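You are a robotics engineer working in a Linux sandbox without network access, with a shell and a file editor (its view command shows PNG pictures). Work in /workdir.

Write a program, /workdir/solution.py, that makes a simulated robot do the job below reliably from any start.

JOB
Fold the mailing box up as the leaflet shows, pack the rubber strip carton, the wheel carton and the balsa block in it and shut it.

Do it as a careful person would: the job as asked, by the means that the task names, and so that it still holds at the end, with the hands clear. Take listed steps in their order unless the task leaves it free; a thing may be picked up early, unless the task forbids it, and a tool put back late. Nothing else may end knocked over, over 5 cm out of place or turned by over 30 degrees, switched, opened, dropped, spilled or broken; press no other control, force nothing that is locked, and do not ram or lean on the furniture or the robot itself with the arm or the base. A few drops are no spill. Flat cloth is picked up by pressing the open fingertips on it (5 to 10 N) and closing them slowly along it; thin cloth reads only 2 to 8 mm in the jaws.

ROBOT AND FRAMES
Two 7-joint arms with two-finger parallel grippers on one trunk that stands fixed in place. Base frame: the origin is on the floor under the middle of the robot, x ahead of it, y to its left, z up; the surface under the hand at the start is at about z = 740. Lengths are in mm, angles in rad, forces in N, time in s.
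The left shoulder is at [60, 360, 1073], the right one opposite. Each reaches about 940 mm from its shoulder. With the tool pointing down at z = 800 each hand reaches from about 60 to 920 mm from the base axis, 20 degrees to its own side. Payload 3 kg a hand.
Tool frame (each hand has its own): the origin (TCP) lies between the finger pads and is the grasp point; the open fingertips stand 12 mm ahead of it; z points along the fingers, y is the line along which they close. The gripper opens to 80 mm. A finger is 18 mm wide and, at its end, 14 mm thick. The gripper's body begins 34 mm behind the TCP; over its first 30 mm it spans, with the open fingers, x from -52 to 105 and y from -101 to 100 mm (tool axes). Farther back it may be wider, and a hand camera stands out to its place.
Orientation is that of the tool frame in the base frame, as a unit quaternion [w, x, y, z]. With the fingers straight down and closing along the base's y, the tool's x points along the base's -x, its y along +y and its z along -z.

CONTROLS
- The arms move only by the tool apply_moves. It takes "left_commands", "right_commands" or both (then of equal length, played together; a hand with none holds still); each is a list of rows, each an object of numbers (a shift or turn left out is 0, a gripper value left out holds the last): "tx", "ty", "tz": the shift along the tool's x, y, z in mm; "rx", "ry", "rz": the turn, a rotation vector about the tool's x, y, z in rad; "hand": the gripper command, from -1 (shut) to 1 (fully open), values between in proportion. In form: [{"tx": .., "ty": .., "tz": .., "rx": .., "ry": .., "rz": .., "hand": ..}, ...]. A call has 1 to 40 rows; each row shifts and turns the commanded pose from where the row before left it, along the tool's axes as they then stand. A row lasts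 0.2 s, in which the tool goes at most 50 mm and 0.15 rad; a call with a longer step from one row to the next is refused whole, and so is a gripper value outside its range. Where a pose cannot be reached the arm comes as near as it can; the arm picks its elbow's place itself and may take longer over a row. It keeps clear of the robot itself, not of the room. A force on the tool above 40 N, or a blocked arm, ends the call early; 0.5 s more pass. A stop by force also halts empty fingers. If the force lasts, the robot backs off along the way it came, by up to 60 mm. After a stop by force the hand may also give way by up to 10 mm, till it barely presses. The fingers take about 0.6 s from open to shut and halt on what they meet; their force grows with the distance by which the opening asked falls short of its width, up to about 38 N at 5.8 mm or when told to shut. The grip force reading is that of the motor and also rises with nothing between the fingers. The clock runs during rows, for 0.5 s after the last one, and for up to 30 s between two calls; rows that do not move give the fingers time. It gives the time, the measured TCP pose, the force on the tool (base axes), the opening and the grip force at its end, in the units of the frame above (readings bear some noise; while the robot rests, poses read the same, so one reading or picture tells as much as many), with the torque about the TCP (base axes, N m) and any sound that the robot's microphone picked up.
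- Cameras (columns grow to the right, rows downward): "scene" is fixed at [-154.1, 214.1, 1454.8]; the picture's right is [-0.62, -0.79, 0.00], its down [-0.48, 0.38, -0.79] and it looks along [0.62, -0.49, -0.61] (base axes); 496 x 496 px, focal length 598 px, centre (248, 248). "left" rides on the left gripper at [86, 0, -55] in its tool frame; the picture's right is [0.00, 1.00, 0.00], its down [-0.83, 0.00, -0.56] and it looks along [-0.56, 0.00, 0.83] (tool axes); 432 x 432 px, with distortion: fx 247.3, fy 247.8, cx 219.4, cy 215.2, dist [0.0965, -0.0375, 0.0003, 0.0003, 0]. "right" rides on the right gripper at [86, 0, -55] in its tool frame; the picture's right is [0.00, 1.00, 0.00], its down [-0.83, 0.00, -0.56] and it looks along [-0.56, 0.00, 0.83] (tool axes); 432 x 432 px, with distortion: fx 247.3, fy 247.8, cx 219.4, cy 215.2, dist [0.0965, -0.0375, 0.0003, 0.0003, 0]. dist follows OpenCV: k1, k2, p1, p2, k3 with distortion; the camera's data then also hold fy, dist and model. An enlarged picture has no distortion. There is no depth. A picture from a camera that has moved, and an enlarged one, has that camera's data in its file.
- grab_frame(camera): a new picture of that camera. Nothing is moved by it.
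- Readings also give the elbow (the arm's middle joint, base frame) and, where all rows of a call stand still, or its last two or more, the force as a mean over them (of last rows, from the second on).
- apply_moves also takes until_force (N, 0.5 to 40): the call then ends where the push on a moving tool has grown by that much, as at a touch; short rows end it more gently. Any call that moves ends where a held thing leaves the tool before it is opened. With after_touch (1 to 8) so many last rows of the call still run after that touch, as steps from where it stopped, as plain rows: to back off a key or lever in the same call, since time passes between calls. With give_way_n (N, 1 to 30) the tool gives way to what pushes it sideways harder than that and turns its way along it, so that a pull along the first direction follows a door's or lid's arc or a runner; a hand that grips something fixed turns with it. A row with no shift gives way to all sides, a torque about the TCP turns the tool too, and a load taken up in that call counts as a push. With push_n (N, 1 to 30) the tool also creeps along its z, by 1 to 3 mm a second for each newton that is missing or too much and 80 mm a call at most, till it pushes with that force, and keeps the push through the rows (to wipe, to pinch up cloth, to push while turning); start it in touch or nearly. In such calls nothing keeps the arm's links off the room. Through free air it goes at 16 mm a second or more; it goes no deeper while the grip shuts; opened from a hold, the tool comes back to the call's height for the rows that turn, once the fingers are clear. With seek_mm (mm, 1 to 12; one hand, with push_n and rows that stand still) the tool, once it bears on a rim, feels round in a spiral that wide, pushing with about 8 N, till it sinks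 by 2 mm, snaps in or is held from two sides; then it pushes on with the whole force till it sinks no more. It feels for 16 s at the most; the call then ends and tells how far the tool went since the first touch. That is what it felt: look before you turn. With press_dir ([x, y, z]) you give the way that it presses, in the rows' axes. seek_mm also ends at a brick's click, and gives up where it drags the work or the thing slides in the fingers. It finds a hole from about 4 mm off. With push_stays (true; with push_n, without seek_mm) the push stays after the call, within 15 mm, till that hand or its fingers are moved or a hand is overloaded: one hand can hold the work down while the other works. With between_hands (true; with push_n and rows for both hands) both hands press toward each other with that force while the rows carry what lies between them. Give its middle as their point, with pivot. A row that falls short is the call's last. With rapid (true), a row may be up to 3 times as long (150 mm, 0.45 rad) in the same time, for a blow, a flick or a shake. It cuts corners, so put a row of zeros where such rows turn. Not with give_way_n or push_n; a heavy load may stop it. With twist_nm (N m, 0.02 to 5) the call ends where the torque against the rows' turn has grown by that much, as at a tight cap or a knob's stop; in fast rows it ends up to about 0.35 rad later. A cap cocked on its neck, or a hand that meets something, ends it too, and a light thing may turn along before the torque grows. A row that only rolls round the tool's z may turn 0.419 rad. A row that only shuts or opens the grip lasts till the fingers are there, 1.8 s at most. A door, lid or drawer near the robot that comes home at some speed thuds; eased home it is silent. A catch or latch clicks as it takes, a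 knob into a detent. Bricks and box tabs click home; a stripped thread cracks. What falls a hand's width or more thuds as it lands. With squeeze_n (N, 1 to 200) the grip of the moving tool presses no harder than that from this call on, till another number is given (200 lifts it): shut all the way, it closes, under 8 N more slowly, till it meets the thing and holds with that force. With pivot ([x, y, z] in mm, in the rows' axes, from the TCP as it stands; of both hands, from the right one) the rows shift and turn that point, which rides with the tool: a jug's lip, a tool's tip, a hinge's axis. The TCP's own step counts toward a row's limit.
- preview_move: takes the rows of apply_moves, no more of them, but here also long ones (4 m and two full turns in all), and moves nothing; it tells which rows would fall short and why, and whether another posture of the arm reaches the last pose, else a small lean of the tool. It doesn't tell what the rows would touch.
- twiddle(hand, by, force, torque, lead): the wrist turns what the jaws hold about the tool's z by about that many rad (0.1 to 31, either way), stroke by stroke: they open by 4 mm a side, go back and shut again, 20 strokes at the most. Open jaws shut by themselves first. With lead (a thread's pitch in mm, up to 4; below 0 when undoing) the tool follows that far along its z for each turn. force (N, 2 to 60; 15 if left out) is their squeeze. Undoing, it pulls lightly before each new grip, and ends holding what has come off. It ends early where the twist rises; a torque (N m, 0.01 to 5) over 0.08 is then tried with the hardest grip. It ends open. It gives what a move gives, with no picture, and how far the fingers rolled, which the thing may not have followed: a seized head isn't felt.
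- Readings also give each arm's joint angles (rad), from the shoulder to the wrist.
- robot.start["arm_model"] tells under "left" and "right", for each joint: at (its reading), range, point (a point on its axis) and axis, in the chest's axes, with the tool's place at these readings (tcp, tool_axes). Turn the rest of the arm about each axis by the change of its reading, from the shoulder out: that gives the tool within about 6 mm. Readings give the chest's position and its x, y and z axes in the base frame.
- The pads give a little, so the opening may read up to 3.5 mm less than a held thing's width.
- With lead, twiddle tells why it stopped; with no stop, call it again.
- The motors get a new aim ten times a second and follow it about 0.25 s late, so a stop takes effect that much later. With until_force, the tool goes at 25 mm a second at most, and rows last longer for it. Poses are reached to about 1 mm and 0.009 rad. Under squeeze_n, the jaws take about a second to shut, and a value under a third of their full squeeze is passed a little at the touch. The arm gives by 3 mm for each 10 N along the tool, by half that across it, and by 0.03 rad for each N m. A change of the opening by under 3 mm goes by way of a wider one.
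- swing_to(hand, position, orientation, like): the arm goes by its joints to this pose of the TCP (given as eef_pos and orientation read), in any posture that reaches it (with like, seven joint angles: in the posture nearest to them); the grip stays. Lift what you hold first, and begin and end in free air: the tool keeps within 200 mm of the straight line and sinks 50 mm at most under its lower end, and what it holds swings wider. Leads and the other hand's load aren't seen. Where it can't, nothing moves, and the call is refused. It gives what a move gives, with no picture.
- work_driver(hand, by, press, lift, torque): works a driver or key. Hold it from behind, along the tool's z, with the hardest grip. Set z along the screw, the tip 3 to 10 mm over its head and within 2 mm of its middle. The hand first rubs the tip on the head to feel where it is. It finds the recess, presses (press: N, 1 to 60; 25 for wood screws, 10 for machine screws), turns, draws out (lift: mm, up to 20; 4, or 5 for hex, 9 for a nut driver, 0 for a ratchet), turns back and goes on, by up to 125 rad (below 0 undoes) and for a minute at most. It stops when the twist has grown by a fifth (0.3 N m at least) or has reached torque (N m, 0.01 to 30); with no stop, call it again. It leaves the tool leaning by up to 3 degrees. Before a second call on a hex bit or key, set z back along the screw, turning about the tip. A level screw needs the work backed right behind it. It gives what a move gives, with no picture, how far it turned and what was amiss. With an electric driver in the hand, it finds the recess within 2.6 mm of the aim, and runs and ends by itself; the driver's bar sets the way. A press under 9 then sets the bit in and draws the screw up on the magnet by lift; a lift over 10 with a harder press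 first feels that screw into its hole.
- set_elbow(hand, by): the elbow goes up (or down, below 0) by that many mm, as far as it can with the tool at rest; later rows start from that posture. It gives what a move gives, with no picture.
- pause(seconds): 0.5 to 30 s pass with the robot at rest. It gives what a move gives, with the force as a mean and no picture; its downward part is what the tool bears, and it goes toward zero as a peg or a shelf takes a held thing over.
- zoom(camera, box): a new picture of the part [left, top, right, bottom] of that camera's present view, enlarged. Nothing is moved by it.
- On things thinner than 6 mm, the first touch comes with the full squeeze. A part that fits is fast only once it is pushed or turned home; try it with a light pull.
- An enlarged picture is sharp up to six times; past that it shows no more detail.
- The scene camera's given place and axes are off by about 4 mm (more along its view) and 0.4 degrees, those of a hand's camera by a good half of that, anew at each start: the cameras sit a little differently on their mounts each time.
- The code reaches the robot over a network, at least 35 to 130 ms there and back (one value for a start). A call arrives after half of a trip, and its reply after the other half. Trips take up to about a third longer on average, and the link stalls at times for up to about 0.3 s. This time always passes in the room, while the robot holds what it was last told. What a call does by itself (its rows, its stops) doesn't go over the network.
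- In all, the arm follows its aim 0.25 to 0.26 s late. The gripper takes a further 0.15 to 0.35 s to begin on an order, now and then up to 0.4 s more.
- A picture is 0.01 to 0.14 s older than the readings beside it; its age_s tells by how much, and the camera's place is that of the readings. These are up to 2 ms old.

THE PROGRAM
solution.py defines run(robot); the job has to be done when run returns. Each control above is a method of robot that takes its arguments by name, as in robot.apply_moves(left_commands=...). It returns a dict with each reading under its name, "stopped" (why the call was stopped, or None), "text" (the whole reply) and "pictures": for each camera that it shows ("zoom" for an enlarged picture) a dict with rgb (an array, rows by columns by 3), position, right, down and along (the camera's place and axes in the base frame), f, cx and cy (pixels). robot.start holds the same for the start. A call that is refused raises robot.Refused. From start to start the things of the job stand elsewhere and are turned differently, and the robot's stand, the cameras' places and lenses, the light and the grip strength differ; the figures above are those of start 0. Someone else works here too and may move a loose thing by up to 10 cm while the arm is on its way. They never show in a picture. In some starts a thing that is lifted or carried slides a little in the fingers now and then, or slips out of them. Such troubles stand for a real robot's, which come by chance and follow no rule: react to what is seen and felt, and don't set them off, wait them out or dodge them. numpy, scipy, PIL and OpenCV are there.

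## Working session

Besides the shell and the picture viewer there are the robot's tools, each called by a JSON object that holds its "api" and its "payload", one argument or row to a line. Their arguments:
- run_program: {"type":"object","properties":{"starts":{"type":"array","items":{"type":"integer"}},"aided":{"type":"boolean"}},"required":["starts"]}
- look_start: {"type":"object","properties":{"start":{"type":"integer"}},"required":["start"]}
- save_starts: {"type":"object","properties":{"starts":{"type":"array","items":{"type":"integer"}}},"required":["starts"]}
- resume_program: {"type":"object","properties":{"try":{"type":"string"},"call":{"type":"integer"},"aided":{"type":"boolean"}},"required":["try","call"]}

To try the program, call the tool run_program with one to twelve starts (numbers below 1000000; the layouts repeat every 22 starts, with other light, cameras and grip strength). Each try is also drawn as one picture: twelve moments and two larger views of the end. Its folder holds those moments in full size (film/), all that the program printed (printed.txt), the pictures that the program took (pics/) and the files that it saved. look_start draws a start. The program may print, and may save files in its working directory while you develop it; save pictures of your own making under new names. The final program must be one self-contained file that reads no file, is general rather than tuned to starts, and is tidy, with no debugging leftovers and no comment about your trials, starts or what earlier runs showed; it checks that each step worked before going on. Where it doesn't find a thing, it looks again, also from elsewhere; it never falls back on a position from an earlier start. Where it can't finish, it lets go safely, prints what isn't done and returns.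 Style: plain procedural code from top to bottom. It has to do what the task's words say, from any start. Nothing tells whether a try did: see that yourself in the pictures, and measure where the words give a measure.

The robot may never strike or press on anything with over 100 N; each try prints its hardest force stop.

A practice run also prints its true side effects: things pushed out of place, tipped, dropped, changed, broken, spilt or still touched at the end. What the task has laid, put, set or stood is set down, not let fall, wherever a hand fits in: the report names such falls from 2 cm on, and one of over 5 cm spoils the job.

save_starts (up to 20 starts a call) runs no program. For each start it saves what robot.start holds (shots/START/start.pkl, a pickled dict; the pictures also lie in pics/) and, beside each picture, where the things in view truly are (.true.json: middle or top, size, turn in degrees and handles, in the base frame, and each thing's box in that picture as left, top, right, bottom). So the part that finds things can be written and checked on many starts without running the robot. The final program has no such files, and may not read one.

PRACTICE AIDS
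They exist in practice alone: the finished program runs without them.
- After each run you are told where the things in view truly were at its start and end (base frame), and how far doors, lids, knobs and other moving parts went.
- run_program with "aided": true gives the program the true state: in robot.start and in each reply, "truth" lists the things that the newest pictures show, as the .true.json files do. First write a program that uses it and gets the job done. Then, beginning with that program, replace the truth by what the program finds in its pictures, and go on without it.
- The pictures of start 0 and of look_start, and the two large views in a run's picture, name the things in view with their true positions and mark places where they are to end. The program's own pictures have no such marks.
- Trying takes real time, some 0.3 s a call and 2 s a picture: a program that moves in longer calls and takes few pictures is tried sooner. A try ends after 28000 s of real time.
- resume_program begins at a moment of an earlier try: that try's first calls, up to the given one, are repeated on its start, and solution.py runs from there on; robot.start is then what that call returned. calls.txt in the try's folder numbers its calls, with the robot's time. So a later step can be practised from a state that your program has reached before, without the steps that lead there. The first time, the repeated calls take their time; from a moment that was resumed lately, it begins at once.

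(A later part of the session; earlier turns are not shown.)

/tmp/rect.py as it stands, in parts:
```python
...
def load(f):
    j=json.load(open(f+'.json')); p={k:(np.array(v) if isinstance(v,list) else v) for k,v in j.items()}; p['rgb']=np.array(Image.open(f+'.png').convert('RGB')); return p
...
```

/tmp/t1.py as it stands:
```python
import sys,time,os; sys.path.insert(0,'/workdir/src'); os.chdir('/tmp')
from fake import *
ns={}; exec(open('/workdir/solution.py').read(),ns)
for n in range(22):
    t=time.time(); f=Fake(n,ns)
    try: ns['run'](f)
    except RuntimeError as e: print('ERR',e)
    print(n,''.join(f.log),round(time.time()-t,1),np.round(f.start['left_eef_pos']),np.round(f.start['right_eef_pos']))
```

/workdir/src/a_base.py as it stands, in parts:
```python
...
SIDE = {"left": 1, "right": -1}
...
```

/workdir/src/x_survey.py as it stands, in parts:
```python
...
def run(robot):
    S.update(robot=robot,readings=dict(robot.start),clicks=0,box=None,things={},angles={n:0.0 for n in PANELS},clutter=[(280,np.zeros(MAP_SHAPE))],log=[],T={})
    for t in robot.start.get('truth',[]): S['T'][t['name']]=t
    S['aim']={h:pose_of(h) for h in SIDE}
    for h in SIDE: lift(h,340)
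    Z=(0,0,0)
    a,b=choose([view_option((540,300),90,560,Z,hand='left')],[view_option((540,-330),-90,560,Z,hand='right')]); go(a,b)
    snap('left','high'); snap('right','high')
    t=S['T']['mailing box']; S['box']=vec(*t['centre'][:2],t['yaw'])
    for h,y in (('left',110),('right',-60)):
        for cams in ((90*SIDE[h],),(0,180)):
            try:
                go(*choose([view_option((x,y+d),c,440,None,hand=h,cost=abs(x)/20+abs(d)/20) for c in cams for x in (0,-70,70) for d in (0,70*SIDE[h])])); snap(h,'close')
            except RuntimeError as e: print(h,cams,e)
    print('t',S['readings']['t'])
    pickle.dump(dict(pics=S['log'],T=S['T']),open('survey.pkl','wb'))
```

{"api": "run_program", "payload": {
  "starts": [0,9,17],
  "aided": true
}}

```text
start 0: the program ran to its end; ended at 34 s after 17 calls; force stops 0; side effects: none; picture: runs/043_start0/film.png
truly, at the start (base frame, mm): mailing box middle [507.0, -232.0, 741.0], turned -5.0 degrees; rubber strip carton middle [337.0, -560.0, 754.0], turned -128.0 degrees; mailing box inside top [507.0, -230.0, 743.0], turned -5.0 degrees; wheel carton middle [457.0, -584.0, 753.0], turned -27.0 degrees; balsa block middle [475.0, -472.0, 752.0], turned -179.0 degrees; mailing box right lid wing middle [633.0, -41.0, 741.0], turned to 0.0 degrees (shut 90.0, open 0.0); mailing box lid middle [524.0, -35.0, 741.0], turned to 0.0 degrees (shut 90.0, open 0.0); mailing box lid flap middle [533.0, 57.0, 741.0], turned to 0.0 degrees (shut 90.0, open 0.0); mailing box right back ear middle [634.0, -142.0, 741.0], turned to 0.0 degrees (shut 90.0, open 0.0); mailing box back wall middle [516.0, -131.0, 741.0], turned to -0.0 degrees (shut 90.0, open 0.0); mailing box left lid wing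 middle [416.0, -22.0, 741.0], turned to 0.0 degrees (shut 90.0, open 0.0); tail fin middle [692.0, 164.0, 770.0], turned -90.0 degrees; thumb nut middle [625.0, 172.0, 751.0], turned 90.0 degrees; propeller unit middle [561.0, 200.0, 771.0], turned -90.0 degrees; wing strut middle [687.0, 200.0, 775.0], turned -90.0 degrees; mailing box left back ear middle [397.0, -121.0, 741.0], turned to 0.0 degrees (shut 90.0, open 0.0)
truly, at the end (base frame, mm): mailing box middle [507.0, -232.0, 741.0], turned -5.0 degrees; rubber strip carton middle [337.0, -560.0, 754.0], turned -128.0 degrees; mailing box inside top [507.0, -230.0, 743.0], turned -5.0 degrees; wheel carton middle [457.0, -584.0, 753.0], turned -27.0 degrees; balsa block middle [475.0, -472.0, 752.0], turned -179.0 degrees; mailing box left front ear middle [379.0, -325.0, 741.0], turned to -0.0 degrees (shut 90.0, open 0.0); mailing box front wall middle [498.0, -333.0, 741.0], turned to -0.0 degrees (shut 90.0, open 0.0); mailing box left side middle [388.0, -221.0, 741.0], turned to 0.0 degrees (shut 90.0, open 0.0); mailing box wall top middle [496.0, -359.0, 741.0], turned to -0.0 degrees (shut 90.0, open 0.0); mailing box inner wall middle [493.0, -385.0, 741.0], turned to 0.0 degrees (shut 90.0, open 0.0); mailing box left back ear middle [397.0, -121.0, 741.0], turned to 0.0 degrees (shut 90.0, open 0.0); mailing box back wall middle [516.0, -131.0, 741.0], turned to -0.0 degrees (shut 90.0, open 0.0); mailing box right front ear middle [616.0, -346.0, 741.0], turned to -0.0 degrees (shut 90.0, open 0.0); mailing box right side middle [626.0, -243.0, 741.0], turned to 0.0 degrees (shut 90.0, open 0.0); mailing box right back ear middle [634.0, -142.0, 741.0], turned to 0.0 degrees (shut 90.0, open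 0.0); mailing box lid middle [524.0, -35.0, 741.0], turned to 0.0 degrees (shut 90.0, open 0.0)
truly, parts that move: mailing box right lid wing turns from 90 (shut) to 0 (open) degrees: 0 at the start, 0 to 0 on the way, 0 at the end; mailing box lid turns from 90 (shut) to 0 (open) degrees: 0 at the start, 0 to 0 on the way, 0 at the end; mailing box lid flap turns from 90 (shut) to 0 (open) degrees: 0 at the start, 0 to 0 on the way, 0 at the end; mailing box right back ear turns from 90 (shut) to 0 (open) degrees: 0 at the start, 0 to 0 on the way, 0 at the end; mailing box back wall turns from 90 (shut) to 0 (open) degrees: -0 at the start, -0 to -0 on the way, -0 at the end; mailing box left lid wing turns from 90 (shut) to 0 (open) degrees: 0 at the start, 0 to 0 on the way, 0 at the end; mailing box left back ear turns from 90 (shut) to 0 (open) degrees: 0 at the start, 0 to 0 on the way, 0 at the end; mailing box inner wall turns from 90 (shut) to 0 (open) degrees: 0 at the start, 0 to 0 on the way, 0 at the end
t 33.4

start 9: the program ran to its end; ended at 32 s after 18 calls; force stops 0; side effects: none; picture: runs/043_start9/film.png
truly, at the start (base frame, mm): mailing box middle [555.0, 170.0, 741.0], turned -6.0 degrees; rubber strip carton middle [435.0, -98.0, 754.0], turned -69.0 degrees; mailing box inside top [555.0, 172.0, 743.0], turned -6.0 degrees; wheel carton middle [573.0, -171.0, 753.0], turned 136.0 degrees; balsa block middle [555.0, -82.0, 752.0], turned 163.0 degrees; mailing box back wall middle [565.0, 271.0, 741.0], turned to -0.0 degrees (shut 90.0, open 0.0); mailing box lid middle [574.0, 367.0, 741.0], turned to 0.0 degrees (shut 90.0, open 0.0); mailing box right back ear middle [683.0, 259.0, 741.0], turned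 to 0.0 degrees (shut 90.0, open 0.0); mailing box right lid wing middle [683.0, 359.0, 741.0], turned to 0.0 degrees (shut 90.0, open 0.0); mailing box left back ear middle [446.0, 283.0, 741.0], turned to 0.0 degrees (shut 90.0, open 0.0); mailing box left lid wing middle [466.0, 381.0, 741.0], turned to 0.0 degrees (shut 90.0, open 0.0); polishing cloth middle [443.0, -361.0, 754.0], its own corners [[332.0, -288.0, 755.0], [358.0, -375.0, 741.0], [558.0, -382.0, 741.0], [502.0, -273.0, 741.0]], 38% lying open; mailing box lid flap middle [583.0, 459.0, 741.0], turned to 0.0 degrees (shut 90.0, open 0.0); mailing box right side middle [673.0, 158.0, 741.0], turned to 0.0 degrees (shut 90.0, open 0.0); mailing box left side middle [436.0, 182.0, 741.0], turned to 0.0 degrees (shut 90.0, open 0.0); box leaflet middle [827.0, 112.0, 873.0], turned -97.0 degrees
truly, at the end (base frame, mm): mailing box middle [555.0, 170.0, 741.0], turned -6.0 degrees; rubber strip carton middle [435.0, -98.0, 754.0], turned -69.0 degrees; mailing box inside top [555.0, 172.0, 743.0], turned -6.0 degrees; wheel carton middle [573.0, -171.0, 753.0], turned 136.0 degrees; balsa block middle [555.0, -82.0, 752.0], turned 163.0 degrees; mailing box front wall middle [544.0, 69.0, 741.0], turned to -0.0 degrees (shut 90.0, open 0.0); mailing box left front ear middle [426.0, 78.0, 741.0], turned to -0.0 degrees (shut 90.0, open 0.0); mailing box left side middle [436.0, 182.0, 741.0], turned to 0.0 degrees (shut 90.0, open 0.0); mailing box wall top middle [542.0, 43.0, 741.0], turned to -0.0 degrees (shut 90.0, open 0.0); mailing box inner wall middle [539.0, 18.0, 741.0], turned to 0.0 degrees (shut 90.0, open 0.0); propeller unit middle [611.0, 600.0, 771.0], turned -90.0 degrees; mailing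 box left back ear middle [446.0, 283.0, 741.0], turned to 0.0 degrees (shut 90.0, open 0.0); mailing box back wall middle [565.0, 271.0, 741.0], turned to -0.0 degrees (shut 90.0, open 0.0); mailing box right front ear middle [663.0, 54.0, 741.0], turned to -0.0 degrees (shut 90.0, open 0.0); mailing box right side middle [673.0, 158.0, 741.0], turned to 0.0 degrees (shut 90.0, open 0.0); mailing box lid flap middle [583.0, 459.0, 741.0], turned to 0.0 degrees (shut 90.0, open 0.0)
truly, parts that move: mailing box back wall turns from 90 (shut) to 0 (open) degrees: -0 at the start, -0 to -0 on the way, -0 at the end; mailing box lid turns from 90 (shut) to 0 (open) degrees: 0 at the start, 0 to 0 on the way, 0 at the end; mailing box right back ear turns from 90 (shut) to 0 (open) degrees: 0 at the start, 0 to 0 on the way, 0 at the end; mailing box right lid wing turns from 90 (shut) to 0 (open) degrees: 0 at the start, 0 to 0 on the way, 0 at the end; mailing box left back ear turns from 90 (shut) to 0 (open) degrees: 0 at the start, 0 to 0 on the way, 0 at the end; mailing box left lid wing turns from 90 (shut) to 0 (open) degrees: 0 at the start, 0 to 0 on the way, 0 at the end; mailing box lid flap turns from 90 (shut) to 0 (open) degrees: 0 at the start, 0 to 0 on the way, 0 at the end; mailing box right side turns from 90 (shut) to 0 (open) degrees: 0 at the start, 0 to 0 on the way, 0 at the end
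t 32.3

start 17: the program ran to its end; ended at 36 s after 18 calls; force stops 0; side effects: none; picture: runs/043_start17/film.png
truly, at the start (base frame, mm): mailing box middle [615.0, 152.0, 741.0], turned 84.0 degrees; rubber strip carton middle [898.0, 109.0, 754.0], turned 123.0 degrees; mailing box inside top [613.0, 152.0, 743.0], turned 84.0 degrees; wheel carton middle [690.0, -63.0, 753.0], turned -153.0 degrees; balsa block middle [818.0, -98.0, 752.0], turned -44.0 degrees; mailing box back wall middle [514.0, 163.0, 741.0], turned to -0.0 degrees (shut 90.0, open 0.0); mailing box right back ear middle [528.0, 281.0, 741.0], turned to 0.0 degrees (shut 90.0, open 0.0); mailing box lid middle [418.0, 174.0, 741.0], turned to 0.0 degrees (shut 90.0, open 0.0); mailing box right lid wing middle [427.0, 283.0, 741.0], turned to 0.0 degrees (shut 90.0, open 0.0); mailing box left side middle [602.0, 34.0, 741.0], turned to 0.0 degrees (shut 90.0, open 0.0); mailing box left back ear middle [501.0, 45.0, 741.0], turned to 0.0 degrees (shut 90.0, open 0.0); mailing box right side middle [628.0, 271.0, 741.0], turned to 0.0 degrees (shut 90.0, open 0.0); mailing box left lid wing middle [403.0, 66.0, 741.0], turned to 0.0 degrees (shut 90.0, open 0.0); mailing box left front ear middle [705.0, 22.0, 741.0], turned to -0.0 degrees (shut 90.0, open 0.0); mailing box front wall middle [716.0, 141.0, 741.0], turned to -0.0 degrees (shut 90.0, open 0.0); mailing box right front ear middle [732.0, 259.0, 741.0], turned to -0.0 degrees (shut 90.0, open 0.0)
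truly, at the end (base frame, mm): mailing box middle [615.0, 152.0, 741.0], turned 84.0 degrees; rubber strip carton middle [898.0, 109.0, 754.0], turned 123.0 degrees; mailing box inside top [613.0, 152.0, 743.0], turned 84.0 degrees; wheel carton middle [690.0, -63.0, 753.0], turned -153.0 degrees; balsa block middle [818.0, -98.0, 752.0], turned -44.0 degrees; wing strut middle [415.0, 627.0, 775.0], turned -45.0 degrees; tail fin middle [444.0, 605.0, 770.0], turned -45.0 degrees; wing strut middle [390.0, 653.0, 775.0], turned -45.0 degrees; mailing box left front ear middle [705.0, 22.0, 741.0], turned to -0.0 degrees (shut 90.0, open 0.0); mailing box front wall middle [716.0, 141.0, 741.0], turned to -0.0 degrees (shut 90.0, open 0.0); mailing box left side middle [602.0, 34.0, 741.0], turned to 0.0 degrees (shut 90.0, open 0.0); mailing box wall top middle [742.0, 138.0, 741.0], turned to -0.0 degrees (shut 90.0, open 0.0); thumb nut middle [391.0, 564.0, 751.0], turned 135.0 degrees; propeller unit middle [326.0, 538.0, 771.0], turned -45.0 degrees; mailing box inner wall middle [767.0, 135.0, 741.0], turned to 0.0 degrees (shut 90.0, open 0.0); wing pylon middle [351.0, 603.0, 756.0], turned -45.0 degrees
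truly, parts that move: mailing box back wall turns from 90 (shut) to 0 (open) degrees: -0 at the start, -0 to -0 on the way, -0 at the end; mailing box right back ear turns from 90 (shut) to 0 (open) degrees: 0 at the start, 0 to 0 on the way, 0 at the end; mailing box lid turns from 90 (shut) to 0 (open) degrees: 0 at the start, 0 to 0 on the way, 0 at the end; mailing box right lid wing turns from 90 (shut) to 0 (open) degrees: 0 at the start, 0 to 0 on the way, 0 at the end; mailing box left side turns from 90 (shut) to 0 (open) degrees: 0 at the start, 0 to 0 on the way, 0 at the end; mailing box left back ear turns from 90 (shut) to 0 (open) degrees: 0 at the start, 0 to 0 on the way, 0 at the end; mailing box right side turns from 90 (shut) to 0 (open) degrees: 0 at the start, 0 to 0 on the way, 0 at the end; mailing box left lid wing turns from 90 (shut) to 0 (open) degrees: 0 at the start, 0 to 0 on the way, 0 at the end
t 35.4
```

```bash
cd /workdir/src; cat > ld.py <<'E'
import pickle,glob,numpy as np,cv2
def survey(n):
    f=sorted(glob.glob(f'/workdir/runs/*_start{n}/survey.pkl'))[-1]; return pickle.load(open(f,'rb'))
def save(rows,f='/tmp/a.png',scale=1):
    W=max(sum(i.shape[1] for i in r) for r in rows)
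    im=np.vstack([np.pad(np.hstack(r),((0,0),(0,W-sum(i.shape[1] for i in r)),(0,0))) for r in rows])
    cv2.imwrite(f,cv2.resize(im,None,fx=scale,fy=scale,interpolation=cv2.INTER_AREA if scale<1 else cv2.INTER_CUBIC)[...,::-1])
E
python -c "
from ld import *
save([[p['rgb'][:330] for p in survey(n)['pics']] for n in (0,9,17)],scale=0.75)"
```

```text
(no output)
```

View /tmp/a.png

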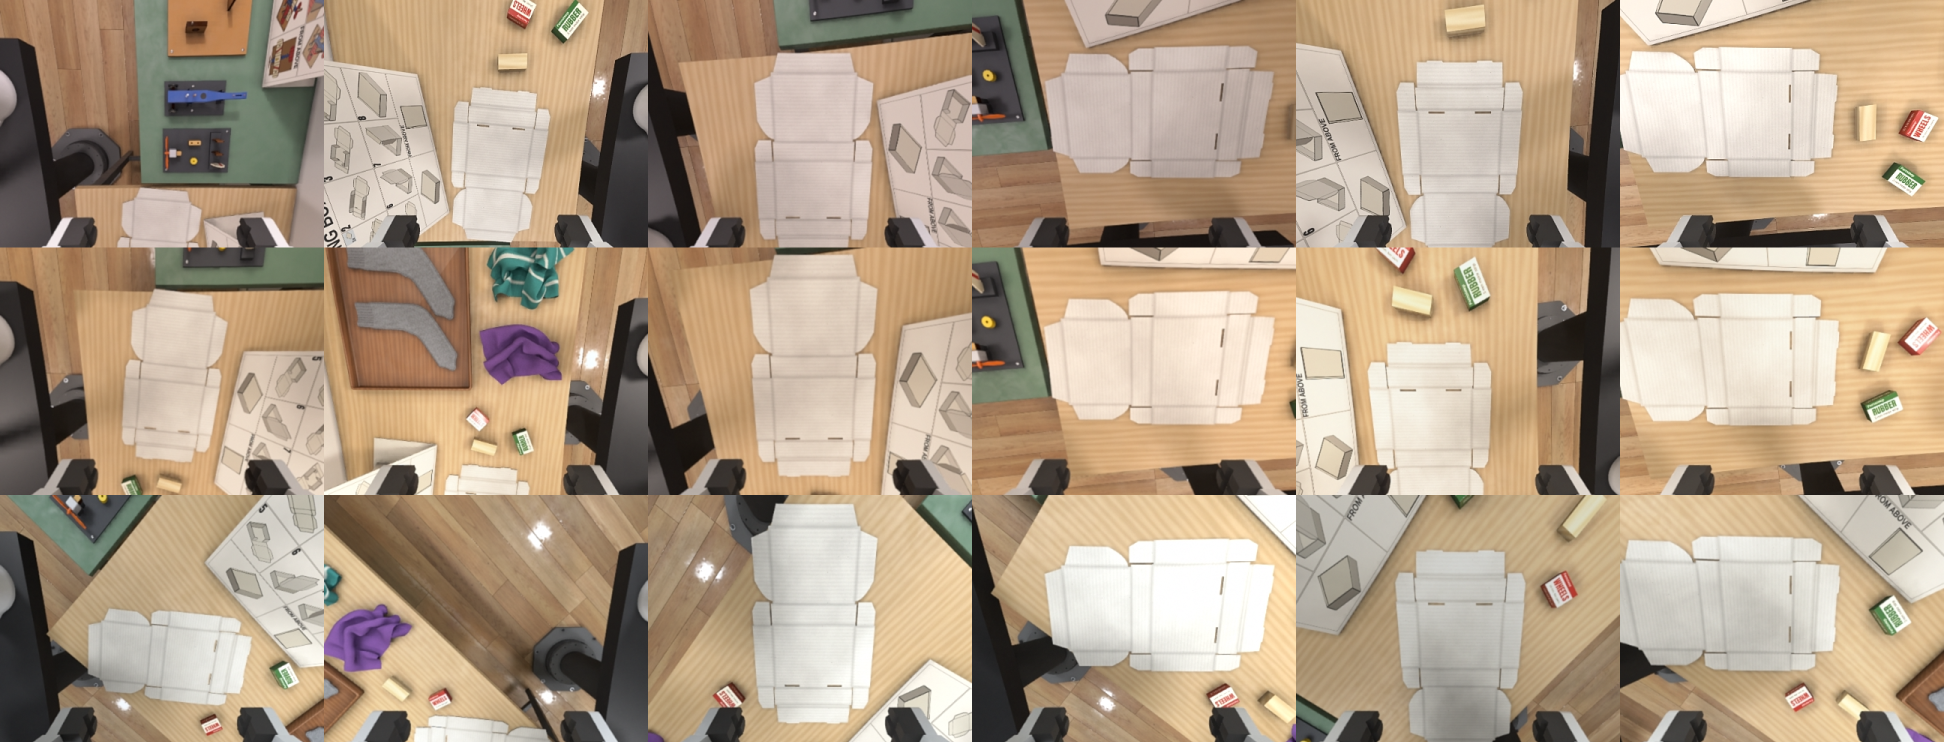

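```bash
cd /workdir/src; python - <<'E'
s=open('x_survey.py').read()
s=s.replace("(540,300)","(560,230)").replace("(540,-330)","(560,-270)")
s=s.replace("""    for h,y in (('left',110),('right',-60)):
        for cams in ((90*SIDE[h],),(0,180)):""","""    for h,y,cams in (('left',90,(90,)),('left',210,(0,180)),('right',-70,(-90,)),('right',-230,(0,180))):
        if 1:""").replace("for d in (0,70*SIDE[h])","for d in (0,70,-70)")
open('x_survey.py','w').write(s)
E
./mk a_base.py b_arm.py c_model.py d_plan.py e_move.py x_survey.py; python /tmp/t1.py | grep -v '^t ' | cut -c1-22 | tr '\n' ';'
```

```text
0 lrrrllrlr 1.4 [586. ;1 rrllrllrr 1.1 [ 627.;2 lrlrllrr 1.3 [ 453. ;3 rrllrlrlr 1.2 [561. ;4 lrrrlllrlr 1.7 [ 482;5 lrlrlrrlrr 1.3 [ 590;6 lrrrllrlr 1.6 [ 409.;7 lrlrllrr 1.0 [ 454. ;8 rrllrllrr 1.2 [566. ;9 rrllrllrr 1.2 [ 576.;10 lrrrllrlr 1.3 [ 558;11 rrllrllrr 1.4 [ 501;12 lrrrllrlr 1.5 [ 476;13 rrllrlrlrrrr 1.6 [ ;14 lrlrllrr 1.1 [ 524.;15 rrllrllrr 1.8 [481.;16 lrlrllrr 1.3 [ 522.;right (0, 180) no post;17 rrlrlllr 1.6 [ 494.;18 lrrrllrlr 1.4 [ 481;right (0, 180) no post;19 rrlrlllr 2.1 [ 590.;20 lrrrllrlr 1.3 [ 481;21 lrlrllrr 1.2 [537. ;
```

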